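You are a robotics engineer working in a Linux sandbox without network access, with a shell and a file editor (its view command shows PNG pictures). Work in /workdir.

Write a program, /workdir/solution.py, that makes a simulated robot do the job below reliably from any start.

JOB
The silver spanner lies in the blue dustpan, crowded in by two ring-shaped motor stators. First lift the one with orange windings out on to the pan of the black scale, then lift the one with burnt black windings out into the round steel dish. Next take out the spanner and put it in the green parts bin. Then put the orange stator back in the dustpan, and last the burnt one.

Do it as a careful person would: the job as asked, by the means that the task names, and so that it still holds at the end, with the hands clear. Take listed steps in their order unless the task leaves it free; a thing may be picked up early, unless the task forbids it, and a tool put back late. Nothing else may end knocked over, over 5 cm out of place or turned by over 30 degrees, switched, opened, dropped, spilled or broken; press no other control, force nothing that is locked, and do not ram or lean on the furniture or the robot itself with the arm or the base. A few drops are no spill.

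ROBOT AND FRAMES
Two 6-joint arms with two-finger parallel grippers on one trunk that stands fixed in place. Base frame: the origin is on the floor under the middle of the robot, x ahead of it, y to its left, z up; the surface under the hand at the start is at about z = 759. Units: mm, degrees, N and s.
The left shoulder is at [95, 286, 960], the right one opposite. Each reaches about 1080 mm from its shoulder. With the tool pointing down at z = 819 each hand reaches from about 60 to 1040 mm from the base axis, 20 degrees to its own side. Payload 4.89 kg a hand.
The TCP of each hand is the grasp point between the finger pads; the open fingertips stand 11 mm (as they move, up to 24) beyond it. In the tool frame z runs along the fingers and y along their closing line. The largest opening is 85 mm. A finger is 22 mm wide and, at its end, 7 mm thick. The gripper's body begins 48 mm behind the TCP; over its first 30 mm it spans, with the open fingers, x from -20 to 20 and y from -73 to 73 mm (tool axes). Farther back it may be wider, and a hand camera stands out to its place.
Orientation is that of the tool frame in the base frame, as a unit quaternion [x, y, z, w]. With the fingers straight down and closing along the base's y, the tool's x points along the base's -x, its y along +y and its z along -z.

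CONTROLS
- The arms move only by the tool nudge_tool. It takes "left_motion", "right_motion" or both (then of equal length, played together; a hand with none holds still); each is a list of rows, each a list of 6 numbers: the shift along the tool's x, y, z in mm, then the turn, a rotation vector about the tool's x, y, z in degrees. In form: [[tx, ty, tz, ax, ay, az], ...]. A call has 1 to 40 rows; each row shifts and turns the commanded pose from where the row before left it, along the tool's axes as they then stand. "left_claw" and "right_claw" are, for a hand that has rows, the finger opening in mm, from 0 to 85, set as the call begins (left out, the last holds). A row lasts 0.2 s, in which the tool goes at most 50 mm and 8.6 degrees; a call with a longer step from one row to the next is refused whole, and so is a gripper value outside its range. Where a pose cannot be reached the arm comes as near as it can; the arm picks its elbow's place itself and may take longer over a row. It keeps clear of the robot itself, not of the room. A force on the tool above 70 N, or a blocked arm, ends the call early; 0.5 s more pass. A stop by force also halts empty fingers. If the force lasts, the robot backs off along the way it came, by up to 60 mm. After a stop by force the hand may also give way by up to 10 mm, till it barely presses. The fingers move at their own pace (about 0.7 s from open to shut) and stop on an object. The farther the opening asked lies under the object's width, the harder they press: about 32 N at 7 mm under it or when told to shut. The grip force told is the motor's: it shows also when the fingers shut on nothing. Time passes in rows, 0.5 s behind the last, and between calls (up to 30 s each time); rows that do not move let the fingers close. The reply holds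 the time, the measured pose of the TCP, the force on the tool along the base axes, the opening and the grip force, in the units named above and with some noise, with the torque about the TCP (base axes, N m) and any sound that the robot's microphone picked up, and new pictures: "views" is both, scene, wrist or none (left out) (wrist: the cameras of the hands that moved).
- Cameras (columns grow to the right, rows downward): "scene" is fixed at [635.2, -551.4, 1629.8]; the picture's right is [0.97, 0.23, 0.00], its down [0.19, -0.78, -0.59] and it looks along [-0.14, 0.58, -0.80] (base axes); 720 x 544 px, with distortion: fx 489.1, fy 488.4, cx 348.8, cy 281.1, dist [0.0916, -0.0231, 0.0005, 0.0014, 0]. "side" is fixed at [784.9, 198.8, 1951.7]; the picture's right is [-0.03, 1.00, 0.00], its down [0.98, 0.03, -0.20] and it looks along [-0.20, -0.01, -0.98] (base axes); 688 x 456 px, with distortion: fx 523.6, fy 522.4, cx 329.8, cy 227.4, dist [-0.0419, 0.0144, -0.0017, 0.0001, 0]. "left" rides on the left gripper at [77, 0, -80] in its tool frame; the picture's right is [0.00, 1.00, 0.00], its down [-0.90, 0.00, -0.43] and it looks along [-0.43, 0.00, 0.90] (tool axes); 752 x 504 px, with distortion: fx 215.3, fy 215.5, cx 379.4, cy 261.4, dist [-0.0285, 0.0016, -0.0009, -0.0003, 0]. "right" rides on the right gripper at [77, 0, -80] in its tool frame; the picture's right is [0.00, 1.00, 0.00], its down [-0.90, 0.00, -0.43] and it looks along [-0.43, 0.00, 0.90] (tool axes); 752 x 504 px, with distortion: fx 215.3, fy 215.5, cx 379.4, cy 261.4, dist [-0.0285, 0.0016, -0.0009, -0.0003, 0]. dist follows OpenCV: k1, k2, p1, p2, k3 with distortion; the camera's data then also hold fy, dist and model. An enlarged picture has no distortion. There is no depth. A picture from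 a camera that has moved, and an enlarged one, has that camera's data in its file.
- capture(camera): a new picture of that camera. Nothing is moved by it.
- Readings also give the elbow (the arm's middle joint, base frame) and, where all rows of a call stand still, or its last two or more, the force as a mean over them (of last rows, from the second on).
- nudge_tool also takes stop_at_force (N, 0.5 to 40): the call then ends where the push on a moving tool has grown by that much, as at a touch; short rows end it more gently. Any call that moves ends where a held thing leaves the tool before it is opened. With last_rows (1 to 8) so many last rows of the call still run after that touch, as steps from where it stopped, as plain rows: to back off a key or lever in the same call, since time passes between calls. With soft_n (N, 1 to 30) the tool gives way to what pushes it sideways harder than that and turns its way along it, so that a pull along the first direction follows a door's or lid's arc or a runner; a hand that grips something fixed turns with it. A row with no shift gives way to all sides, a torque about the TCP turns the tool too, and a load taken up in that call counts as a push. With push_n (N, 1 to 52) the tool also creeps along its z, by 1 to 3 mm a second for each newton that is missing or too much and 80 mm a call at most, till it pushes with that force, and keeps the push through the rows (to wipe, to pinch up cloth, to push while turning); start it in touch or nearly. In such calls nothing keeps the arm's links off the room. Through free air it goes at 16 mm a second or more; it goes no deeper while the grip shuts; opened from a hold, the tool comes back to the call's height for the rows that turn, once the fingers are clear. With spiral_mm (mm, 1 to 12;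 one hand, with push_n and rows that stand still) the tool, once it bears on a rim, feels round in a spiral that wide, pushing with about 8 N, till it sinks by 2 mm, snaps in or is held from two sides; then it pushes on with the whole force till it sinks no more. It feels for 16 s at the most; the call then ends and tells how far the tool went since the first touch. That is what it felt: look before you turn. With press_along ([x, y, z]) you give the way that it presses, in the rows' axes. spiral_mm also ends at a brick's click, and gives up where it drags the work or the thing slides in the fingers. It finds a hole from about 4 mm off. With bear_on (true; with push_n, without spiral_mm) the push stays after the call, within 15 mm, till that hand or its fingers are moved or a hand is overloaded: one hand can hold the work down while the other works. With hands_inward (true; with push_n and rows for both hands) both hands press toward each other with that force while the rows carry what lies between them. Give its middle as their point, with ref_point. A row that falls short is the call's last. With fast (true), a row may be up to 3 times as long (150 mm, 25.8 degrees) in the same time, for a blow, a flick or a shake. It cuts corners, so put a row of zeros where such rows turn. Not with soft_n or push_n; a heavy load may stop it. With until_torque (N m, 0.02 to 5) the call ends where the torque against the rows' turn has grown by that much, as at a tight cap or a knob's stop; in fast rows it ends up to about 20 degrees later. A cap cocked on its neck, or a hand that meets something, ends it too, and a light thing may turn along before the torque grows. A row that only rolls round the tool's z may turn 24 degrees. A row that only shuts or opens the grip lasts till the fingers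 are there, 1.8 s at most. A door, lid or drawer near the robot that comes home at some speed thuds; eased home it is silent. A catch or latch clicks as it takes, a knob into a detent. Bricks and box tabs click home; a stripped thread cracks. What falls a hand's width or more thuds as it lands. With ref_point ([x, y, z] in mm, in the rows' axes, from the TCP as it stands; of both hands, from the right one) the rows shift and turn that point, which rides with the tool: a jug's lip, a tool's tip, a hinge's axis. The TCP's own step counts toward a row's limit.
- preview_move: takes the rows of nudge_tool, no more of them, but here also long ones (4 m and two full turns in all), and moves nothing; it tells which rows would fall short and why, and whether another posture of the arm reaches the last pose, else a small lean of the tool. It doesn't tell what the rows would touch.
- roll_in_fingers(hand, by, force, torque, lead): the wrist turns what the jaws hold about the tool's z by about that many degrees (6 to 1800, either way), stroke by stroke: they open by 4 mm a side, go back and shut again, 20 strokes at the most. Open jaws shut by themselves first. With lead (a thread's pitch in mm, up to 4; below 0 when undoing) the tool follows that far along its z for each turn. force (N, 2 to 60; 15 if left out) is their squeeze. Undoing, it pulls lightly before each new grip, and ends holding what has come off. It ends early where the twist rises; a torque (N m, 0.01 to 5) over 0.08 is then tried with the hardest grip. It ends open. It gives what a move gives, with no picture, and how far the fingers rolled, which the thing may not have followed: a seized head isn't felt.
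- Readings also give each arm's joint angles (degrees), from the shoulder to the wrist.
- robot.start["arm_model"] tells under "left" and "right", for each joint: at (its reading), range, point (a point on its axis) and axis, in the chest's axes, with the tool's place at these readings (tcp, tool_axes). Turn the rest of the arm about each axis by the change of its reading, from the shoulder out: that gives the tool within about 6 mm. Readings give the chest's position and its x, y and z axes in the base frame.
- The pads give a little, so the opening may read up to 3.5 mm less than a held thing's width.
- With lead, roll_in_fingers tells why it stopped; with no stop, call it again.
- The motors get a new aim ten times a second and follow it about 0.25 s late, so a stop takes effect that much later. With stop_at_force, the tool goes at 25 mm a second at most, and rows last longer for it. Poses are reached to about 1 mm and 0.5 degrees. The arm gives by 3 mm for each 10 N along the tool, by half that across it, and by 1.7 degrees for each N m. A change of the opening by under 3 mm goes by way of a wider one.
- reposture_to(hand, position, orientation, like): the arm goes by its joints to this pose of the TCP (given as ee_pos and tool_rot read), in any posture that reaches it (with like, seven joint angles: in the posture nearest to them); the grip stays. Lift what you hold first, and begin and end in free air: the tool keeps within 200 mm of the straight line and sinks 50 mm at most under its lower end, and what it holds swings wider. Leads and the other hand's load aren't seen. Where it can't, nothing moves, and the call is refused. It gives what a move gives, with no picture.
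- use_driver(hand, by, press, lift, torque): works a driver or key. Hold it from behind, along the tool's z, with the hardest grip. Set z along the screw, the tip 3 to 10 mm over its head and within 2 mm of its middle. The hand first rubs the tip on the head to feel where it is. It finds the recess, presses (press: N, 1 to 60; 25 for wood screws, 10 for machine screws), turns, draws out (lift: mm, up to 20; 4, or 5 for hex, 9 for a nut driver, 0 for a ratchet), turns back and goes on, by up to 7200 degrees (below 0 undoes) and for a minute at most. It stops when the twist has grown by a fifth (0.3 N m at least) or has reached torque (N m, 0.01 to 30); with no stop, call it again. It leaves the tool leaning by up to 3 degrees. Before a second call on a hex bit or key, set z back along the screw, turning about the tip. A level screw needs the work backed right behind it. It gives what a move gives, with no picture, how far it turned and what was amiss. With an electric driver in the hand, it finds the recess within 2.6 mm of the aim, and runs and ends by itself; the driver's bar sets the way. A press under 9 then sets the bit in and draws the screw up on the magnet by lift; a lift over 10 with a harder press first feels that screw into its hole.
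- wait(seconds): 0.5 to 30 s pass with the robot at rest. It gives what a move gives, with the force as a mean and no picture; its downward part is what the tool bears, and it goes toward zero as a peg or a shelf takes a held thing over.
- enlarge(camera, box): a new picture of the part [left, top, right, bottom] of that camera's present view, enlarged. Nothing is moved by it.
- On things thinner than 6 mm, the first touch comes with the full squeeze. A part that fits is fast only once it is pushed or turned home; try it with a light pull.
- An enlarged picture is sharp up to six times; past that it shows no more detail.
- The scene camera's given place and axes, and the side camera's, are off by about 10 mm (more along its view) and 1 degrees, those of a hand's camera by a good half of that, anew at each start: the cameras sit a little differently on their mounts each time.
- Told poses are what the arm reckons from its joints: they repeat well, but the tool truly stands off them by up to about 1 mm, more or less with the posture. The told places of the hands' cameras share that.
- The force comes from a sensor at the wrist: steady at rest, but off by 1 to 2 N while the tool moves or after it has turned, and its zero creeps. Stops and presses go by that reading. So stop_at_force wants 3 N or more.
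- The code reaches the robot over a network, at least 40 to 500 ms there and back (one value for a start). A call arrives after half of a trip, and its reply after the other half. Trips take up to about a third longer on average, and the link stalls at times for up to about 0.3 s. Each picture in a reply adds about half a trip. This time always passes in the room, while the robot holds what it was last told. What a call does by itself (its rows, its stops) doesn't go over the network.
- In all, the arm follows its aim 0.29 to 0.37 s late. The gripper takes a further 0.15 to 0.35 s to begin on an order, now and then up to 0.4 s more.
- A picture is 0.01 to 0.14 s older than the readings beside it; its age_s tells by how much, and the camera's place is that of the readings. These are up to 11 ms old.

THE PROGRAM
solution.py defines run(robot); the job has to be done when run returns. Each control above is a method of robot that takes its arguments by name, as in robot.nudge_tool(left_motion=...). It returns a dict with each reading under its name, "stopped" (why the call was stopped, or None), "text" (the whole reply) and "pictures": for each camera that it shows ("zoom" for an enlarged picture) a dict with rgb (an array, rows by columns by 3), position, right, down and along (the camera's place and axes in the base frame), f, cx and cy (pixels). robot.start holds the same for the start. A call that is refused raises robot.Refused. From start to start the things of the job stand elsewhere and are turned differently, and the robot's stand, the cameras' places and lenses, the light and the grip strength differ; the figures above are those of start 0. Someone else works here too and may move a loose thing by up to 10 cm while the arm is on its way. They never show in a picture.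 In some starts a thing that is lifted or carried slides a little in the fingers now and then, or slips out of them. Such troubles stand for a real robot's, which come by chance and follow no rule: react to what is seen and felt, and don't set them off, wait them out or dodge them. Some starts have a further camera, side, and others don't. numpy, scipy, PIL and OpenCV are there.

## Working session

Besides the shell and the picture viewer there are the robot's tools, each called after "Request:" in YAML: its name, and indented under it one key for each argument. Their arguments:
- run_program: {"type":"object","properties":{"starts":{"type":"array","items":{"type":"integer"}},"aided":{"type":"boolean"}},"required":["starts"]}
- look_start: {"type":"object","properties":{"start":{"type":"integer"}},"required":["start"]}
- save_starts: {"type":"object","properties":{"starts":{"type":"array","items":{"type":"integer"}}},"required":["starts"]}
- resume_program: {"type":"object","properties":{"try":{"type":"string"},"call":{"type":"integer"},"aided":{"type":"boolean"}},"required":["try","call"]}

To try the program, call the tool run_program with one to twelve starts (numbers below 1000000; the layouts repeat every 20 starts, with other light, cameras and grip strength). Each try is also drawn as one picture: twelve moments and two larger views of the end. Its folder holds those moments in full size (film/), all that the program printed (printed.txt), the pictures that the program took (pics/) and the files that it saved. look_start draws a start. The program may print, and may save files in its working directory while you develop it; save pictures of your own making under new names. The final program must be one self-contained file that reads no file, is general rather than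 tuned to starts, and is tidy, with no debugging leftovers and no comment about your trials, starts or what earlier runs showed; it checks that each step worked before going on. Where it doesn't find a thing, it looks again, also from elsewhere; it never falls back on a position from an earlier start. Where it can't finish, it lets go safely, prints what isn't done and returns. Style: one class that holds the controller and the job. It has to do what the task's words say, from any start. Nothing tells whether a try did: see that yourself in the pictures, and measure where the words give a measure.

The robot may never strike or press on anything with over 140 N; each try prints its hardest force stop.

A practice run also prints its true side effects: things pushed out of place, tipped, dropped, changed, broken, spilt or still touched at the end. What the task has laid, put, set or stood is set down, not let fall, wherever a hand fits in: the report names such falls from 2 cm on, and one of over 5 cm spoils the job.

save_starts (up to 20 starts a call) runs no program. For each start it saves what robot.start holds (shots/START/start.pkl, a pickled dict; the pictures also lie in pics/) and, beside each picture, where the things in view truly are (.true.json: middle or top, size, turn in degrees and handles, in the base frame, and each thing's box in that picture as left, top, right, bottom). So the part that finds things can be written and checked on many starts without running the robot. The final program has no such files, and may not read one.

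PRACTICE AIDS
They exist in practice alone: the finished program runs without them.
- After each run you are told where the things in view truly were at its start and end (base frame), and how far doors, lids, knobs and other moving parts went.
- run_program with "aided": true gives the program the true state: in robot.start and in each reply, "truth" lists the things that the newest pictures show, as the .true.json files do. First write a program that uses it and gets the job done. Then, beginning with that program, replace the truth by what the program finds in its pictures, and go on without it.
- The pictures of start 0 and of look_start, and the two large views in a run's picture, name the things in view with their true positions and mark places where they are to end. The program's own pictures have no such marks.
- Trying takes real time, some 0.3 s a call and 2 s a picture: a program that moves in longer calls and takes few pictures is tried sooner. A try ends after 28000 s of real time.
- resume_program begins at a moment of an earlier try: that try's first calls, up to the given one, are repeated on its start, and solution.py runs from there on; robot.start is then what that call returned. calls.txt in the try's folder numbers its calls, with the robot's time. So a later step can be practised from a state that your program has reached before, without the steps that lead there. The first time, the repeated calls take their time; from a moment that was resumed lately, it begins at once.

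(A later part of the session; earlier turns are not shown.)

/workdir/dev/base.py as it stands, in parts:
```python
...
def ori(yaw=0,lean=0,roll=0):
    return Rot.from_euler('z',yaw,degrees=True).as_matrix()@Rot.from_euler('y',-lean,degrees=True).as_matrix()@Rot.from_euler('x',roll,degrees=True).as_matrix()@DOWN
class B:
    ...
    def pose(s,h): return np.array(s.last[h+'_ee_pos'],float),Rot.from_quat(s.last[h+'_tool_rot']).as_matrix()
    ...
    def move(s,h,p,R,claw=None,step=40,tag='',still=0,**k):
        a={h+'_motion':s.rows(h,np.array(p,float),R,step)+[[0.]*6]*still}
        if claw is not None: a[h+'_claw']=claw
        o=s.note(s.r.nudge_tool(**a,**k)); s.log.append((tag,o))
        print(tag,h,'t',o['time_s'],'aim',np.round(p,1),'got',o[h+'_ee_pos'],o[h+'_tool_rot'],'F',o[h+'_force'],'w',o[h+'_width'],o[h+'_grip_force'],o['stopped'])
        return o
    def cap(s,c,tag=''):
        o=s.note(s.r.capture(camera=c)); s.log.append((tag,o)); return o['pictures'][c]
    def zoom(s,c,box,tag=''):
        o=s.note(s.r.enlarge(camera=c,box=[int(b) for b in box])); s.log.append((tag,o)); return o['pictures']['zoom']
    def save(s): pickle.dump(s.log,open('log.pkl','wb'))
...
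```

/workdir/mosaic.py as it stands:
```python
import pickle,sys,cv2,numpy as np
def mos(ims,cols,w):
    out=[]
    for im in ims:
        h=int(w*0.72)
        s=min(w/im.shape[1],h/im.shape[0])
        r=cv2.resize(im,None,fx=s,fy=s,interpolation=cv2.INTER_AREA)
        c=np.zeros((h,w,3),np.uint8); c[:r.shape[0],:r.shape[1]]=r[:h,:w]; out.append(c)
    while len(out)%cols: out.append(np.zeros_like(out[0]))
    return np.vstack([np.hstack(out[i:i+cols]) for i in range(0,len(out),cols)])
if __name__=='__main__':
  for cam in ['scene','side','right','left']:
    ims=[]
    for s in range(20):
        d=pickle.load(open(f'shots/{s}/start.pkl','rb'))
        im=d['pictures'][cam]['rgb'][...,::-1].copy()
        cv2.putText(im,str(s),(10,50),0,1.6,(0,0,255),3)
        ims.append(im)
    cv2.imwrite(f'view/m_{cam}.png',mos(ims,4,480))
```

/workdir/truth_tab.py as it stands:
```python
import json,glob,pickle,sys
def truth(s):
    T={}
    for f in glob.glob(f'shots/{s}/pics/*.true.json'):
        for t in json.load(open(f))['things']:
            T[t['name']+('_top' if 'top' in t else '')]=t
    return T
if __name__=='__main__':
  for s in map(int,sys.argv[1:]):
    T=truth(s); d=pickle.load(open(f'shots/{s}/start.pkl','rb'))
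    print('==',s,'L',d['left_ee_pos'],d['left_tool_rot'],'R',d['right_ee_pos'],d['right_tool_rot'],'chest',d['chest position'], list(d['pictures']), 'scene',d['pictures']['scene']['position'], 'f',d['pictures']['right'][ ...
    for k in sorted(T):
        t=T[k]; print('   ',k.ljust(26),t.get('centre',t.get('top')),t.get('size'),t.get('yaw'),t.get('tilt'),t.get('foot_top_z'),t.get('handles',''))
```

```bash
cd /workdir; for s in 4 7; do echo == $s; awk '/TRUE spanner/{f=1} /park left/{if(f)exit} f' runs/004_start$s/printed.txt | sed 's/the commanded pose.*//' | cut -c1-170 | grep -vE '^(lookA|near|   TRUE box)' | uniq | head -32; done
```

```text
== 4
   TRUE spanner [688.0, -90.0, 769.0] -90.0 1 [763.0, 775.0]
touch left t 86.6 aim [688. -90. 779.] got [687.9, -90.0, 785.1] [0.708, -0.706, 0.002, 0.001] F [-0.3, -0.2, 0.5] w 40.5 0.0 stopped in row 9 (left hand): the force on t
ease left t 88.0 aim [687.9 -90.  788.1] got [687.9, -89.9, 788.3] [0.708, -0.706, -0.001, -0.002] F [-0.2, 0.3, -0.3] w 40.5 0.1 None
shut 90.1 [687.9, -90.0, 788.3] 13.6 27.1 [-0.4, 0.46, 0.14]
   TRUE spanner [689.0, -90.0, 769.0] -89.0 1 [763.0, 775.0]
lift left t 92.4 aim [687.9 -89.9 803.3] got [688.0, -89.6, 802.8] [-0.705, 0.709, 0.001, 0.002] F [0.0, 0.1, -0.1] w 0.0 19.6 stopped in row 5 (left hand): the held thin
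   mean [0.06, 0.08, -0.33] [0.0, 0.01, -0.01]
   TRUE spanner [690.0, -91.0, 769.0] -89.0 1 [763.0, 775.0]
   EVENT no grip stopped in row 5 (left hand): the held thing left the tool; 
fail left t 94.2 aim [687.9 -89.9 828.3] got [687.8, -89.7, 828.3] [0.708, -0.707, 0.002, -0.001] F [0.4, -0.2, -0.5] w 85.1 0.1 None
   TRUE spanner [690.0, -91.0, 769.0] -89.0 1 [763.0, 775.0]
rise left t 95.4 aim [687.8 -89.7 900. ] got [687.9, -89.7, 900.1] [0.708, -0.707, 0.003, -0.001] F [0.1, 0.5, -0.5] w 85.1 0.1 None
   TRUE spanner [690.0, -91.0, 769.0] -89.0 1 [763.0, 775.0]
touch left t 103.6 aim [690. -91. 779.] got [690.6, -90.9, 785.1] [0.712, -0.702, 0.001, -0.002] F [0.0, 0.4, 0.8] w 40.5 0.0 stopped in row 9 (left hand): the force on t
ease left t 105.0 aim [690.6 -90.9 788.1] got [690.7, -90.9, 788.3] [0.715, -0.699, -0.001, 0.004] F [-0.1, -0.4, -0.4] w 40.5 0.0 None
shut 107.1 [690.7, -90.9, 788.3] 13.6 27.0 [0.03, -0.29, -0.35]
   TRUE spanner [692.0, -91.0, 769.0] -88.0 1 [763.0, 775.0]
lift left t 109.0 aim [690.7 -90.9 803.3] got [690.1, -91.1, 802.4] [0.712, -0.702, 0.001, -0.002] F [0.2, 0.0, -1.4] w 13.6 27.0 None
   mean [0.26, 0.17, -1.27] [0.0, 0.04, 0.01]
   TRUE spanner [691.0, -91.0, 783.0] -89.0 1 [777.0, 788.0]
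carry left t 111.1 aim [690.1 -91.1 930. ] got [690.3, -91.3, 930.9] [0.712, -0.702, 0.001, -0.002] F [0.7, 0.1, -1.5] w 13.6 26.6 None
   TRUE spanner [691.0, -91.0, 911.0] -89.0 1 [906.0, 917.0]
carry left t 115.0 aim [630.1 259.  930. ] got [628.1, 258.2, 930.0] [0.709, -0.705, 0.0, 0.002] F [0.4, 0.1, -0.8] w 13.6 26.8 None
   TRUE spanner [629.0, 258.0, 908.0] -89.0 1 [903.0, 914.0]
carry left t 116.8 aim [630.1 379.  930. ] got [630.2, 379.9, 930.4] [-0.486, 0.874, 0.005, -0.002] F [1.6, 0.3, -0.9] w 13.6 27.0 None
   TRUE spanner [631.0, 379.0, 909.0] -121.0 0 [904.0, 914.0]
carry left t 119.3 aim [729. 459. 930.] got [729.2, 458.8, 930.3] [-0.222, 0.975, -0.003, 0.0] F [2.6, 1.8, 0.3] w 0.0 18.8 None
   SOUND thud
   TRUE spanner [734.0, 461.0, 767.0] -154.0 1 [761.0, 772.0]
   EVENT LOST spanner None [729.2, 458.8, 930.3] 0.0
   TRUE spanner [734.0, 461.0, 767.0] -154.0 1 [761.0, 772.0]
   EVENT lies [734.0, 461.0, 767.0] -154.0 1 [761.0, 772.0]
== 7
   TRUE spanner [752.0, 94.0, 768.0] -90.0 1 [762.0, 774.0]
touch left t 82.3 aim [752.  94. 778.] got [752.2, 94.2, 785.5] [0.708, -0.706, 0.002, 0.001] F [-0.2, 0.5, 0.8] w 40.3 0.1 stopped in row 9 (left hand): the force on the
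ease left t 83.7 aim [752.2  94.2 788.5] got [752.3, 94.1, 788.5] [-0.705, 0.709, -0.002, -0.001] F [-0.1, 0.2, -0.4] w 40.0 0.1 None
shut 85.5 [752.2, 94.0, 788.5] 13.7 21.7 [-0.25, 0.64, -0.31]
   TRUE spanner [753.0, 94.0, 768.0] -90.0 1 [762.0, 774.0]
lift left t 87.3 aim [752.3  94.1 803.5] got [752.3, 93.9, 803.4] [0.708, -0.706, -0.001, 0.004] F [-0.3, 0.0, -1.3] w 13.7 21.5 None
   mean [-0.75, 0.01, -1.28] [0.01, -0.04, -0.01]
   TRUE spanner [752.0, 93.0, 783.0] -89.0 2 [776.0, 790.0]
carry left t 89.4 aim [752.3  93.9 930. ] got [752.3, 93.5, 930.1] [-0.705, 0.709, 0.0, 0.001] F [-0.3, 0.2, -0.2] w 0.0 16.6 None
   TRUE spanner [753.0, 94.0, 768.0] -90.0 1 [762.0, 774.0]
   EVENT LOST spanner None [752.3, 93.5, 930.1] 0.0
   TRUE spanner [753.0, 94.0, 768.0] -90.0 1 [762.0, 774.0]
   EVENT lies [753.0, 94.0, 768.0] -90.0 1 [762.0, 774.0]
   TRUE spanner [753.0, 94.0, 768.0] -90.0 1 [762.0, 774.0]
touch left t 99.7 aim [753.  94. 778.] got [753.3, 94.3, 785.6] [-0.705, 0.709, 0.001, -0.001] F [-0.8, 0.2, 0.7] w 40.0 0.1 stopped in row 9 (left hand): the force on th
ease left t 101.1 aim [753.3  94.3 788.6] got [753.3, 94.2, 788.4] [0.708, -0.706, -0.001, 0.001] F [-0.1, -0.1, -0.7] w 40.0 0.1 None
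shut 103.5 [753.3, 94.1, 788.5] 13.7 21.5 [-0.12, -0.07, -0.53]
   TRUE spanner [754.0, 94.0, 768.0] -89.0 1 [762.0, 774.0]
lift left t 105.3 aim [753.3  94.2 803.4] got [753.1, 93.9, 803.5] [0.708, -0.706, 0.004, 0.001] F [0.0, 0.1, -0.5] w 0.0 16.5 None
   mean [0.02, 0.12, -0.7] [-0.02, 0.01, -0.01]
   TRUE spanner [754.0, 92.0, 768.0] -88.0 1 [762.0, 774.0]
   EVENT no grip None
fail left t 107.0 aim [753.3  94.2 828.4] got [753.3, 94.0, 828.2] [0.708, -0.706, -0.002, 0.001] F [-0.6, 0.4, -0.7] w 85.1 0.0 None
   TRUE spanner [754.0, 92.0, 768.0] -88.0 1 [762.0, 774.0]
rise left t 108.2 aim [753.3  94.  900. ] got [753.3, 94.2, 899.9] [0.708, -0.706, -0.002, 0.0] F [-0.5, -0.1, -0.6] w 85.1 0.0 None
   TRUE spanner [754.0, 92.0, 768.0] -88.0 1 [762.0, 774.0]
touch left t 115.7 aim [754.  92. 778.] got [754.7, 91.5, 785.5] [0.719, -0.695, -0.001, 0.001] F [-0.4, 0.5, 0.0] w 39.6 0.0 stopped in row 9 (left hand): the force on t
ease left t 117.1 aim [754.7  91.5 788.5] got [754.5, 91.4, 788.6] [0.719, -0.695, -0.001, 0.0] F [-0.3, 0.2, -0.1] w 39.6 0.1 None
shut 119.1 [754.5, 91.4, 788.6] 13.7 21.7 [-0.49, 0.53, -0.04]
   TRUE spanner [755.0, 92.0, 768.0] -87.0 1 [762.0, 774.0]
lift left t 120.9 aim [754.5  91.4 803.6] got [754.5, 91.4, 803.2] [0.719, -0.695, 0.003, 0.001] F [-0.8, 0.4, -0.9] w 13.7 21.5 None
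   mean [-0.27, 0.26, -1.13] [-0.05, -0.11, -0.01]
```

```bash
cd /workdir
cat > dev/calib.py <<'E'
import numpy as np, cv2, pickle, sys, time
from scipy.spatial.transform import Rotation as Rot
from scipy.optimize import least_squares
np.set_printoptions(precision=2,suppress=True,linewidth=200)
class View:
    def __init__(s,p,fix=None):
        s.rgb=p['rgb']; s.R0=np.column_stack([p['right'],p['down'],p['along']]); s.p0=np.array(p['position'],float)
        u,_,vt=np.linalg.svd(s.R0); s.R0=u@vt
        s.f=np.array([p['f'],p.get('fy',p['f'])]); s.c=np.array([p['cx'],p['cy']]); s.d=np.array(p.get('dist',np.zeros(5)),float)
        s.set(np.zeros(6) if fix is None else fix)
    def set(s,fix): s.p=s.p0+s.R0@fix[:3]; s.R=s.R0@Rot.from_rotvec(np.radians(fix[3:6])).as_matrix()
    def proj(s,P):
        q=(np.asarray(P,float)-s.p)@s.R; z=np.maximum(q[...,2],1e-3); x=q[...,0]/z; y=q[...,1]/z
        k1,k2,p1,p2,k3=s.d; r=np.minimum(x*x+y*y,6); g=1+r*(k1+r*(k2+r*k3))
        return np.stack([x*g+2*p1*x*y+p2*(r+2*x*x),y*g+p1*(r+2*y*y)+2*p2*x*y],-1)*s.f+s.c
    def norm(s,uv):
        K=np.array([[s.f[0],0,s.c[0]],[0,s.f[1],s.c[1]],[0,0,1]])
        n=cv2.undistortPointsIter(np.asarray(uv,np.float64).reshape(-1,1,2),K,s.d,None,None,(3,30,1e-9))[:,0]
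        return np.column_stack([n,np.ones(len(n))])
    def ortho(s,box,z,res):
        xs=np.arange(box[0],box[1],res); ys=np.arange(box[2],box[3],res)
        P=np.stack(list(np.meshgrid(xs,ys,indexing='ij'))+[np.full((len(xs),len(ys)),z)],-1)
        uv=s.proj(P).astype(np.float32)
        ok=(uv[...,0]>2)&(uv[...,0]<s.rgb.shape[1]-3)&(uv[...,1]>2)&(uv[...,1]<s.rgb.shape[0]-3)
        return cv2.remap(s.rgb,uv[...,0],uv[...,1],cv2.INTER_CUBIC),ok,uv
if __name__=='__main__':
    from mosaic import mos
    L=pickle.load(open(sys.argv[1]+'/log.pkl','rb'))
    ims=[]
    for h in ['right','left']:
        for t,o in L:
            if t.startswith('cal'):
                ims.append(o['pictures'][h]['rgb'][...,::-1])
    cv2.imwrite('view/a.png',mos(ims,4,480))
E
PYTHONPATH=. python3 dev/calib.py runs/004_start4
```

```text
Traceback (most recent call last):
  File "/workdir/dev/calib.py", line 1, in <module>
    import numpy as np, cv2, pickle, sys, time
ModuleNotFoundError: No module named 'cv2'
```

View /workdir/view/a.png

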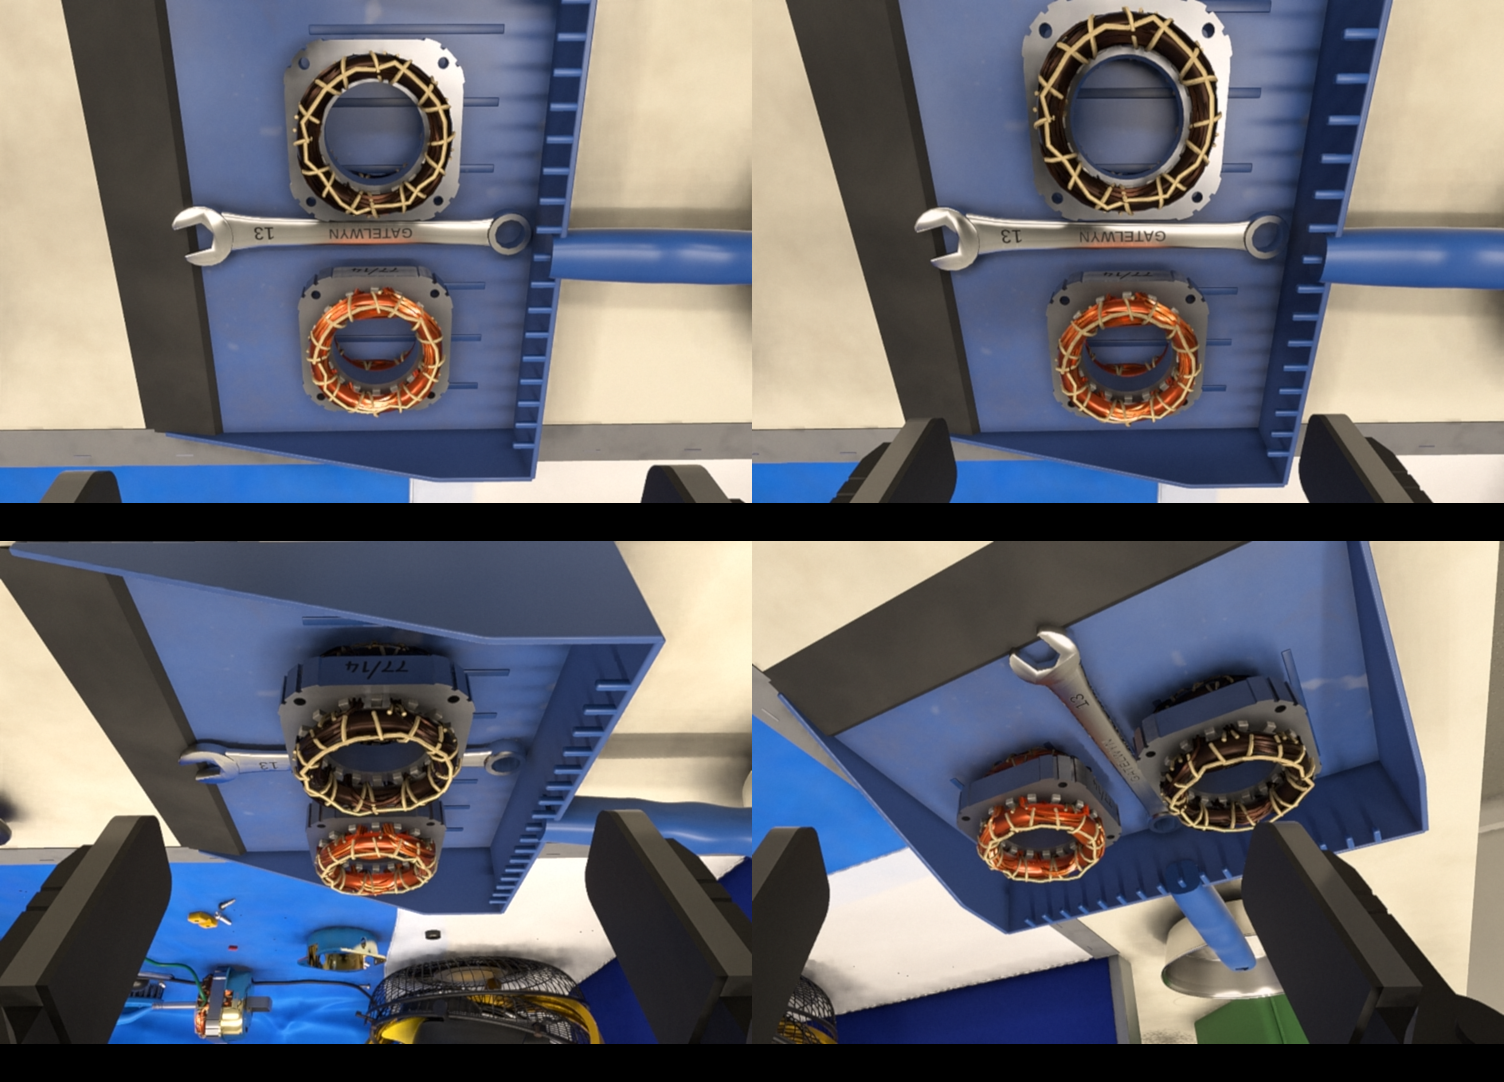

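```bash
cd /workdir; echo $PYTHONPATH; mv mosaic.py truth_tab.py dev/; cat > dev/cal2.py <<'E'
from calib import *
def tracks(a,b,box,z=775,res=1.5):
    A,oa,ua=a.ortho(box,z,res); B,ob,ub=b.ortho(box,z,res)
    def prep(I,ok,uv):
        g=cv2.cvtColor(I,cv2.COLOR_RGB2GRAY).astype(np.float32); g=cv2.GaussianBlur(g,(0,0),0.8)
        fing=(uv[...,1]>290)
        return g,cv2.erode((ok&~fing).astype(np.uint8),np.ones((17,17),np.uint8))
    ga,ma=prep(A,oa,ua); gb,mb=prep(B,ob,ub)
    pts=cv2.goodFeaturesToTrack(ga,250,0.01,6,mask=ma&mb,blockSize=7)
    out=[]
    if pts is None: return np.zeros((0,4))
    w,r=8,20
    for c,rw in pts[:,0].astype(int):
        if min(c,rw)<w+r or rw>=ga.shape[0]-w-r or c>=ga.shape[1]-w-r: continue
        m=cv2.matchTemplate(gb[rw-w-r:rw+w+r+1,c-w-r:c+w+r+1],ga[rw-w:rw+w+1,c-w:c+w+1],cv2.TM_CCOEFF_NORMED)
        i,j=np.unravel_index(m.argmax(),m.shape)
        if m[i,j]<0.8 or min(i,j)==0 or max(i,j)==2*r: continue
        g=np.array([m[i+1,j]-m[i-1,j],m[i,j+1]-m[i,j-1]])/2
        hx=(m[i+1,j+1]+m[i-1,j-1]-m[i+1,j-1]-m[i-1,j+1])/4
        H=np.array([[m[i+1,j]+m[i-1,j]-2*m[i,j],hx],[hx,m[i,j+1]+m[i,j-1]-2*m[i,j]]])
        if np.linalg.eigvalsh(H)[1]>-0.01: continue
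        d=np.array([i-r,j-r])-np.linalg.solve(H,g)
        Pa=np.array([box[0]+rw*res,box[2]+c*res,z]); Pb=Pa+[d[0]*res,d[1]*res,0]
        out.append(np.r_[a.proj(Pa),b.proj(Pb)])
    return np.array(out).reshape(-1,4)
def calibrate(views,box,verbose=False,sub=None):
    M=[]
    for i in range(len(views)):
        for j in range(i+1,len(views)):
            t=tracks(views[i],views[j],box)
            if len(t): M.append((i,j,views[i].norm(t[:,:2]),views[j].norm(t[:,2:])))
    def gaps(x,withz=False):
        for v in views: v.set(x)
        out=[];Z=[]
        for i,j,na,nb in M:
            da=na@views[i].R.T; db=nb@views[j].R.T; n=np.cross(da,db); n/=np.linalg.norm(n,axis=1)[:,None]
            out.append(n@(views[j].p-views[i].p))
        return np.concatenate(out)
    x=np.zeros(6)
    for sc in (4,1.5,0.6):
        r=least_squares(lambda x:np.r_[gaps(x),0.3*x/np.array([6,6,6,.6,.6,.6])],x,loss='cauchy',f_scale=sc); x=r.x
    g=gaps(x); J=r.jac; cov=np.linalg.inv(J.T@J)*0.6**2
    return x,len(g),np.mean(abs(g)<0.8),np.sqrt(np.diag(cov))
if __name__=='__main__':
  for run in sys.argv[1:]:
    L=pickle.load(open(run+'/log.pkl','rb'))
    for h in ['right','left']:
        V=[View(o['pictures'][h]) for t,o in L if t.startswith('cal') or t=='start']
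        t0=time.time(); print(run,h,*calibrate(V,(420,1000,-650,900)),round(time.time()-t0,1))
E
python3 dev/cal2.py runs/004_start*; cd /workdir && python3 dev/calib.py runs/004_start4
```

```text
runs/004_start1 right [ 0.08 -5.28 -6.04  0.11  0.62 -0.24] 364 0.6730769230769231 [0.21 0.33 0.72 0.03 0.03 0.08] 1.7
runs/004_start1 left [-5.13 -8.66 -1.81  0.45  0.13 -0.63] 136 0.5808823529411765 [0.46 0.81 1.83 0.04 0.06 0.2 ] 1.4
runs/004_start13 right [ -6.32   3.9  -13.71  -0.1    0.82  -0.14] 355 0.7070422535211267 [0.25 0.34 0.77 0.04 0.04 0.07] 1.3
runs/004_start13 left [ 1.41  3.62 -7.8   0.31  0.25 -0.73] 207 0.5410628019323671 [0.66 0.85 1.04 0.07 0.15 0.14] 1.3
runs/004_start19 right [ -3.82  -3.34 -13.31  -0.69   0.36  -0.33] 292 0.6438356164383562 [0.22 0.33 0.61 0.03 0.04 0.08] 1.2
runs/004_start19 left [-3.29  3.56  0.64 -0.37 -0.41  0.11] 182 0.5164835164835165 [0.7  1.29 1.11 0.09 0.08 0.14] 1.2
runs/004_start2 right [ 8.06 -1.87  4.17 -0.19 -0.23  0.42] 374 0.7032085561497327 [0.2  0.25 0.51 0.03 0.03 0.06] 1.2
runs/004_start2 left [ 0.76 -0.31  6.33 -0.33 -0.21  0.15] 176 0.4090909090909091 [0.82 1.37 1.26 0.09 0.09 0.2 ] 1.4
runs/004_start4 right [ -2.52  -1.13 -18.67  -0.49   0.21   0.32] 400 0.6875 [0.2  0.37 0.65 0.04 0.03 0.08] 1.3
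runs/004_start4 left [-2.55 -0.59 -3.58  0.61  0.33 -0.25] 133 0.6240601503759399 [1.01 1.97 2.4  0.13 0.14 0.28] 1.2
runs/004_start6 right [ 1.47 -6.23 -2.08 -0.65 -0.07 -0.43] 329 0.7720364741641338 [0.22 0.37 0.77 0.05 0.04 0.07] 1.2
runs/004_start6 left [ 1.69 -0.16  0.8  -0.05 -0.08  0.01] 154 0.551948051948052 [0.54 1.14 1.52 0.05 0.06 0.17] 1.2
runs/004_start7 right [ 2.52 -2.03  5.41 -0.3   0.14 -0.3 ] 235 0.7276595744680852 [0.26 0.57 0.44 0.07 0.05 0.08] 1.1
runs/004_start7 left [ 1.71 -2.76  3.67  0.01  0.06  0.35] 166 0.5542168674698795 [0.81 1.07 1.91 0.07 0.12 0.27] 1.2
runs/004_start9 right [ 0.63  6.71 -0.95 -0.55  0.38  0.07] 272 0.6691176470588235 [0.22 0.34 0.53 0.04 0.04 0.07] 1.1
runs/004_start9 left [-6.57  1.09 -2.11 -0.3   0.4   0.02] 78 0.6538461538461539 [0.96 2.2  2.37 0.16 0.11 0.27] 1.1
```

```bash
cd /workdir; cat > dev/meas.py <<'E'
from cal2 import *
L=pickle.load(open('runs/002_start0/log.pkl','rb'))
def pics(h): return [(t,o['pictures'][h]) for t,o in L if h in o.get('pictures',{})]
fix={}
for h in ['right','left']:
    V=[View(p) for t,p in pics(h)]
    r=calibrate(V,(420,1000,-650,900)); fix[h]=r[0]; print(h,*r)
Z={t[:-2]:View(o['pictures']['zoom'],fix['left' if t.startswith(('dish','bin')) else 'right']) for t,o in L if t.endswith('_z')}
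def tri(obs):
    A=np.zeros((3,3));b=np.zeros(3)
    for n,uv in obs:
        v=Z[n]; d=v.norm(np.array([uv],float))[0]@v.R.T; d/=np.linalg.norm(d); M=np.eye(3)-np.outer(d,d); A+=M; b+=M@v.p
    P=np.linalg.solve(A,b); return P,[round(float(np.linalg.norm(Z[n].proj(P)-uv)),1) for n,uv in obs]
def onz(n,uv,z):
    v=Z[n]; d=v.norm(np.array([uv],float))[0]@v.R.T; return v.p+d*(z-v.p[2])/d[2]
if __name__=='__main__':
  o=np.array([652,34,759])
  for name,obs in dict(
    farback=[('pan',(537,480)),('pan_near',(537,486)),('pan_side',(505,371)),('pan_side2',(255,391))],
    farknee=[('pan',(440,480)),('pan_near',(418,486)),('pan_side',(423,371)),('pan_side2',(209,361))],
    nearback=[('pan_side',(664,97)),('pan_side2',(675,289))],
    nearknee=[('pan_side',(490,96)),('pan_side2',(672,234))],
    hole_b1=[('pan',(304,63)),('pan_near',(292,30)),('pan_side',(302,161)),('pan_side2',(397,213))],
    hole_b2=[('pan',(443,63)),('pan_near',(457,30)),('pan_side',(454,161))],
    hole_o1=[('pan',(316,295)),('pan_near',(315,301)),('pan_side',(320,283))],
    ring=[('pan',(510,233)),('pan_near',(513,237)),('pan_side',(504,224))],
    ).items():
    P,e=tri(obs); print(name,P-o,e)
  for n,uv,z in [('pan',(146,427),760),('pan',(219,433),762),('pan',(152,431),763),('pan',(62,0),760),('pan',(163,0),762),('pan_side',(12,9),763),('pan_side',(123,35),762),('pan',(590,0),805),('pan',(555,232),800),('pan',(552,277),800),('pan',(750,228),808),('pan',(750,283),808)]:
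    print(n,uv,onz(n,uv,z)-o)
  s=752/600
  for name,obs in dict(tip=[('dish',(203*s,238*s)),('dish_side',(211*s,269*s))],rim_l=[('dish',(468*s,205*s)),('dish_side',(458*s,236*s))],
     bin_bl=[('bin',(113*s,277*s)),('bin_side',(167*s,273*s))],bin_br=[('bin',(272*s,391*s)),('bin_side',(257*s,305*s))],bin_fr=[('bin',(532*s,190*s)),('bin_side',(474*s,250*s))]).items():
    P,e=tri(obs); print(name,P-(o if name[:3]!='bin' else [658,620,759]),e)
E
python3 dev/meas.py
```

```text
right [-1.48  0.48  9.82 -0.77  0.69  0.48] 339 0.5634218289085545 [0.32 0.48 0.49 0.03 0.03 0.03]
left [ 3.07 -5.64  0.68 -0.22  0.03 -0.47] 256 0.3515625 [12.6   0.77  0.74  0.06  0.06  0.06]
farback [122.64  84.75  47.39] [0.5, 0.4, 0.9, 1.5]
farknee [120.75  29.37  47.95] [9.0, 13.5, 3.1, 1.7]
nearback [-122.33   81.29   48.9 ] [0.4, 0.3]
nearknee [-122.56   31.82   47.89] [1.5, 1.0]
hole_b1 [-61.3  -29.14  33.25] [43.1, 54.6, 23.6, 94.3]
hole_b2 [-77.57  28.53  35.31] [0.3, 0.4, 0.4]
hole_o1 [ 23.1  -27.06  33.42] [0.2, 1.8, 1.6]
ring [-0.22 65.83 13.66] [1.6, 1.6, 0.3]
pan (146, 427) [ 118.66 -132.46    1.  ]
pan (219, 433) [121.99 -90.12   3.  ]
pan (152, 431) [ 119.43 -128.2     4.  ]
pan (62, 0) [-101.01 -132.5     1.  ]
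pan (163, 0) [-100.92  -88.84    3.  ]
pan_side (12, 9) [-121.19 -120.6     4.  ]
pan_side (123, 35) [-109.66  -88.44    3.  ]
pan (590, 0) [-99.65  80.98  46.  ]
pan (555, 232) [-9.3  80.19 41.  ]
pan (552, 277) [11.86 81.38 41.  ]
pan (750, 228) [-13.03 161.52  49.  ]
pan (750, 283) [ 12.27 168.04  49.  ]
tip [ -1.01 217.56  52.42] [0.0, 0.0]
rim_l [-13.91 343.4   39.19] [0.0, 0.0]
bin_bl [  26.79 -123.01  123.65] [1.2, 0.7]
bin_br [130.53 -18.49 123.56] [2.9, 1.8]
bin_fr [-33.69 141.18 123.35] [2.4, 1.9]
```

```bash
cd /workdir; cat dev/base.py | sed 's/^        print(tag,h.*$/        pass/' > dev/baseq.py; cat dev/baseq.py > solution.py; cat >> solution.py <<'E'
def run(robot):
    b=B(robot); c=robot.start['pictures']['scene']
    P=np.array([680,-170,1130.]); ray=P-[70,0,0]-c['position']; ray/=np.linalg.norm(ray)
    z=np.array([1.,0,0]); z-=ray*(z@ray); z/=np.linalg.norm(z)
    def shot(tag):
        p,R=b.pose('right'); u=proj(c,p-R[:,2]*90); b.zoom('scene',[u[0]-150,u[1]-113,u[0]+150,u[1]+113],tag)
    x=ray*-1; Rf=np.column_stack([x,np.cross(z,x),z])
    y=ray*-1; Rs=np.column_stack([np.cross(y,z),y,z])
    b.move('right',[560,-170,1130],ori(0,45))
    for w in (85,40,14):
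        o=b.move('right',P,Rf,claw=w,still=5); shot(f'front{w}'); b.cap('right',f'own{w}'); print(o['stopped'],o['right_ee_pos'])
    o=b.move('right',P,Rs,claw=85,still=5); shot('side'); print(o['stopped'],o['right_ee_pos'])
    b.save()
E
```

```text
(no output)
```

Request:
run_program:
  starts: [0]

```text
start 0: the program ran to its end; ended at 16 s after 12 calls; force stops 0; side effects: none; picture: runs/005_start0/film.png
truly, at the start (base frame, mm): rewound stator middle [702.0, 34.0, 786.0], turned -90.0 degrees; scrap scale pan top [640.0, -266.0, 777.0], turned -90.0 degrees; burnt stator middle [602.0, 34.0, 786.0], turned -90.0 degrees; dish top [652.0, 294.0, 773.0], turned -90.0 degrees; spanner middle [652.0, 24.0, 768.0], turned -90.0 degrees; box for tested parts middle [658.0, 620.0, 821.0], turned -135.0 degrees; dustpan top [652.0, 34.0, 764.0], turned -90.0 degrees; steel parts dish middle [652.0, 294.0, 780.0], turned -90.0 degrees; dustpan middle [652.0, 72.0, 791.0], turned -90.0 degrees; scrap scale middle [622.0, -266.0, 768.0], turned -90.0 degrees; scrap scale tare button middle [536.0, -321.0, 778.0], slid to -0.0 (shut 0.0, open 2.0)
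truly, at the end (base frame, mm): rewound stator middle [702.0, 34.0, 786.0], turned -90.0 degrees; scrap scale pan top [640.0, -266.0, 777.0], turned -90.0 degrees; burnt stator middle [602.0, 34.0, 786.0], turned -90.0 degrees; dish top [652.0, 294.0, 773.0], turned -90.0 degrees; spanner middle [652.0, 24.0, 768.0], turned -90.0 degrees; box for tested parts middle [658.0, 620.0, 821.0], turned -135.0 degrees; dustpan top [652.0, 34.0, 764.0], turned -90.0 degrees; scrap scale middle [622.0, -266.0, 768.0], turned -90.0 degrees; steel parts dish middle [652.0, 294.0, 780.0], turned -90.0 degrees; scrap scale tare button middle [536.0, -321.0, 778.0], slid to -0.0 (shut 0.0, open 2.0); dustpan middle [652.0, 72.0, 791.0], turned -90.0 degrees; long self-tapping screw middle [879.0, -90.0, 763.0], turned -154.0 degrees; plain yoke clamp middle [918.0, -121.0, 763.0], turned 22.0 degrees; motor screw middle [919.0, -103.0, 763.0], turned 93.0 degrees
truly, parts that move: scrap scale tare button slides from 0 (shut) to 2 (open) mm: -0 at the start, -0 to -0 on the way, -0 at the end
None [679.5, -169.8, 1129.2]
None [680.4, -169.6, 1130.5]
None [679.7, -170.8, 1129.9]
None [679.4, -169.9, 1130.0]
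```

```bash
cd /workdir; cat > /tmp/g.py <<'E'
import sys; sys.path.insert(0,'dev')
from calib import *
L=pickle.load(open('runs/005_start0/log.pkl','rb'))
out=[]
for t,o in L:
    if t in('front85','front14','side'):
        v=View(o['pictures']['zoom']); p=np.array(o['right_ee_pos']); R=Rot.from_quat(o['right_tool_rot']).as_matrix()
        ax=R[:,0] if t=='side' else R[:,1]
        a=np.arange(-130,130,.5); z=np.arange(-270,50,.5)
        P=p+z[:,None,None]*R[:,2]+a[None,:,None]*ax
        uv=v.proj(P).astype(np.float32); im=cv2.remap(v.rgb,uv[...,0],uv[...,1],cv2.INTER_CUBIC)[...,::-1]
        im=(255*(im/255.)**0.55).astype(np.uint8).copy()
        for k in range(-120,130,20):
            cv2.line(im,((k+130)*2,0),((k+130)*2,640),(0,200,0) if k else (0,0,255),1); cv2.putText(im,str(k),((k+130)*2-12,635),0,.38,(0,0,255),1)
        for k in range(-260,50,20):
            cv2.line(im,(0,(k+270)*2),(520,(k+270)*2),(0,200,0) if k else (0,0,255),1); cv2.putText(im,str(k),(0,(k+270)*2),0,.38,(0,0,255),1)
        out.append(im)
cv2.imwrite('view/c.png',np.hstack(out))
E
python3 /tmp/g.py && echo ok
```

```text
Traceback (most recent call last):
  File "/tmp/g.py", line 7, in <module>
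    v=View(o['pictures']['zoom']); p=np.array(o['right_ee_pos']); R=Rot.from_quat(o['right_tool_rot']).as_matrix()
                                              ~^^^^^^^^^^^^^^^^
KeyError: 'right_ee_pos'
```

View /workdir/view/c.png

```text
The path /workdir/view/c.png does not exist. Please provide a valid path.
```

```bash
cd /workdir; sed -i "s/^for t,o in L:/for t,o in L:\n    if 'right_ee_pos' in o: last=o/; s/np.array(o\['right_ee_pos'\])/np.array(last['right_ee_pos'])/; s/o\['right_tool_rot'\]/last['right_tool_rot']/" /tmp/g.py; python3 /tmp/g.py && echo ok; python3 -c "
import pickle
L=pickle.load(open('runs/005_start0/log.pkl','rb'))
print([list(o) for t,o in L if t in('front85','own85')])"
```

```text
ok
[['stopped', 'text', '2.42 times; it has an f, cx and cy of its own', 'pictures'], ['stopped', 'text', 'taken', 'pictures']]
```

View /workdir/view/c.png

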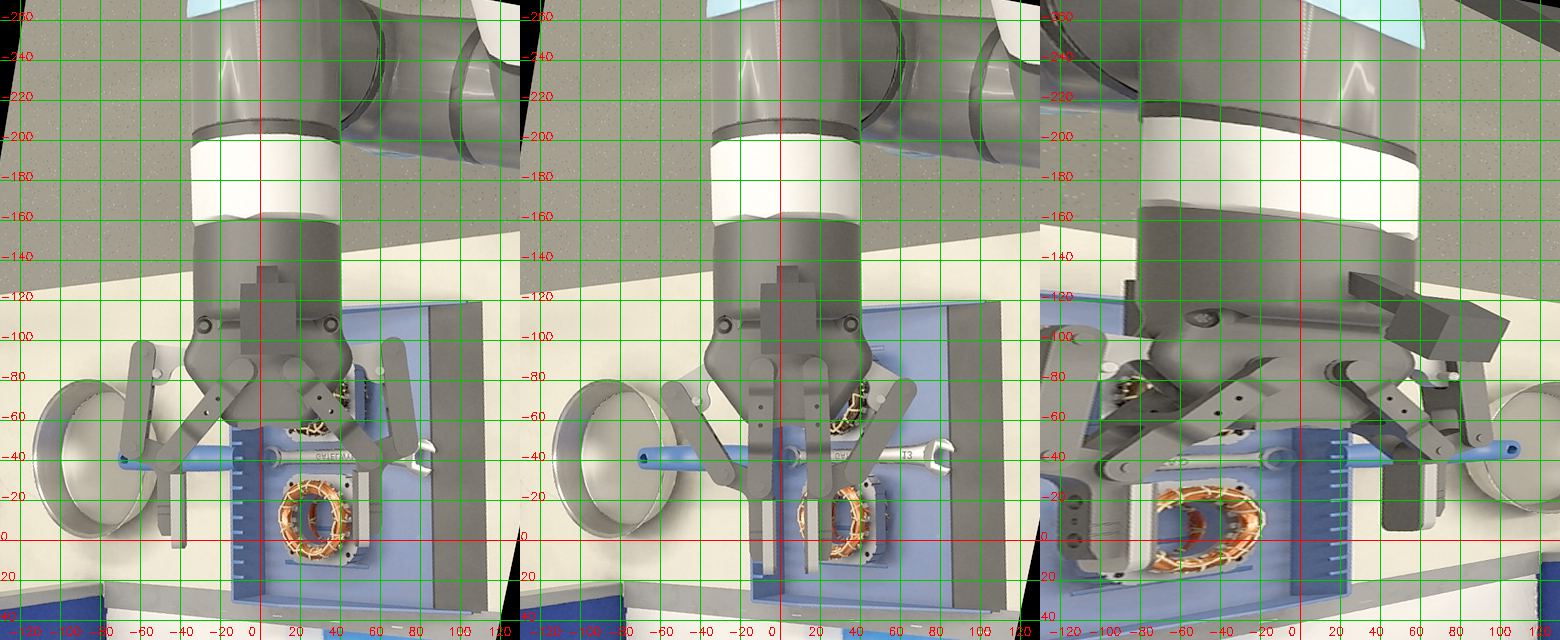

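```bash
cd /workdir; cat dev/baseq.py > solution.py; cat >> solution.py <<'E'
def run(robot):
    b=B(robot); c=robot.start['pictures']['scene']
    P=np.array([680,-170,1130.]); ray=P-[70,0,0]-c['position']; ray/=np.linalg.norm(ray)
    z=np.array([1.,0,0]); z-=ray*(z@ray); z/=np.linalg.norm(z)
    def shot(tag):
        p,R=b.pose('right'); u=proj(c,p-R[:,2]*90); b.zoom('scene',[u[0]-150,u[1]-113,u[0]+150,u[1]+113],tag)
    y=ray; Rs=np.column_stack([np.cross(y,z),y,z])
    b.move('right',[560,-170,1130],ori(0,45))
    o=b.move('right',P,Rs,claw=85,still=5); shot('side'); print(o['stopped'],o['right_joint angles'])
    x=ray; Rb=np.column_stack([x,np.cross(z,x),z])
    o=b.move('right',P,Rb,claw=85,still=5); shot('front85'); print(o['stopped'],o['right_joint angles'])
    print(robot.preview_move(right_motion=[[0,0,600,0,0,0],[0,0,-600,0,0,0]])['text'][:600])
    b.save()
E
```

```text
(no output)
```

Request:
run_program:
  starts: [0]
  aided: true

```text
start 0: the program ran to its end; ended at 11 s after 6 calls; force stops 0; side effects: none; picture: runs/006_start0/film.png
truly, at the start (base frame, mm): rewound stator middle [702.0, 34.0, 786.0], turned -90.0 degrees; scrap scale pan top [640.0, -266.0, 777.0], turned -90.0 degrees; burnt stator middle [602.0, 34.0, 786.0], turned -90.0 degrees; dish top [652.0, 294.0, 773.0], turned -90.0 degrees; spanner middle [652.0, 24.0, 768.0], turned -90.0 degrees; box for tested parts middle [658.0, 620.0, 821.0], turned -135.0 degrees; dustpan top [652.0, 34.0, 764.0], turned -90.0 degrees; steel parts dish middle [652.0, 294.0, 780.0], turned -90.0 degrees; dustpan middle [652.0, 72.0, 791.0], turned -90.0 degrees; scrap scale middle [622.0, -266.0, 768.0], turned -90.0 degrees; scrap scale tare button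 middle [536.0, -321.0, 778.0], slid to -0.0 (shut 0.0, open 2.0)
truly, at the end (base frame, mm): rewound stator middle [702.0, 34.0, 786.0], turned -90.0 degrees; scrap scale pan top [640.0, -266.0, 777.0], turned -90.0 degrees; burnt stator middle [602.0, 34.0, 786.0], turned -90.0 degrees; dish top [652.0, 294.0, 773.0], turned -90.0 degrees; spanner middle [652.0, 24.0, 768.0], turned -90.0 degrees; box for tested parts middle [658.0, 620.0, 821.0], turned -135.0 degrees; dustpan top [652.0, 34.0, 764.0], turned -90.0 degrees; scrap scale middle [622.0, -266.0, 768.0], turned -90.0 degrees; steel parts dish middle [652.0, 294.0, 780.0], turned -90.0 degrees; scrap scale tare button middle [536.0, -321.0, 778.0], slid to -0.0 (shut 0.0, open 2.0); dustpan middle [652.0, 72.0, 791.0], turned -90.0 degrees; long self-tapping screw middle [879.0, -90.0, 763.0], turned -154.0 degrees; plain yoke clamp middle [918.0, -121.0, 763.0], turned 22.0 degrees; motor screw middle [919.0, -103.0, 763.0], turned 93.0 degrees
truly, parts that move: scrap scale tare button slides from 0 (shut) to 2 (open) mm: -0 at the start, -0 to -0 on the way, -0 at the end
None [15.6, 25.4, 0.0, 116.0, 229.6, 104.2, -52.2]
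None [15.4, 25.1, 0.0, 116.1, 229.2, 103.9, 37.7]
right hand would fall short: row 1, 2 (row 1: joint 3 at its end (1 is at the shoulder); short by 189.0 mm and 0.0 degrees; another posture of the arm reaches the last pose)
```

```bash
cd /workdir; sed -i "s/005_start0/006_start0/" /tmp/g.py; python3 /tmp/g.py && echo ok
```

```text
ok
```

View /workdir/view/c.png

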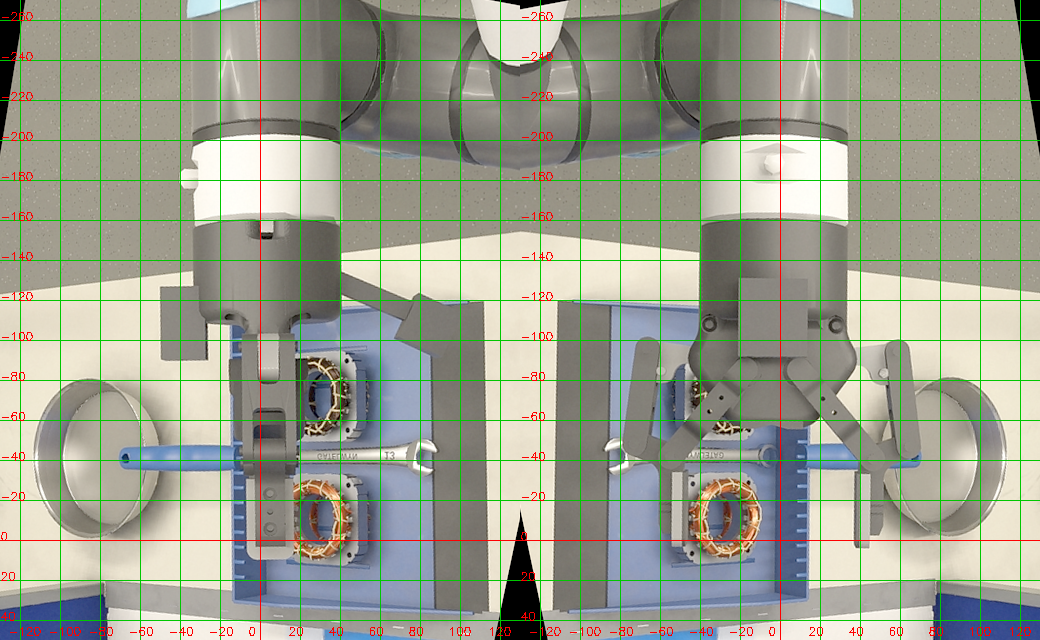

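```bash
cd /workdir
cat > /tmp/v.py <<'E'
import sys; sys.path.insert(0,'dev')
from calib import *
from mosaic import mos
ims=[]
for s in (7,9):
    L=pickle.load(open(f'runs/004_start{s}/log.pkl','rb'))
    c=[list(o['pictures'].values())[0]['rgb'][...,::-1] for t,o in L if t=='carry' and o.get('pictures')]
    ims+= c[:3] if s==7 else [c[1],c[2],c[4]]
L=pickle.load(open(f'runs/004_start7/log.pkl','rb'))
ims+=[o['pictures']['left']['rgb'][...,::-1] for t,o in L if t in('cal0','cal1','cal2')]
cv2.imwrite('view/c.png',mos(ims,3,520))
E
python3 /tmp/v.py && echo ok
```

```text
ok
```

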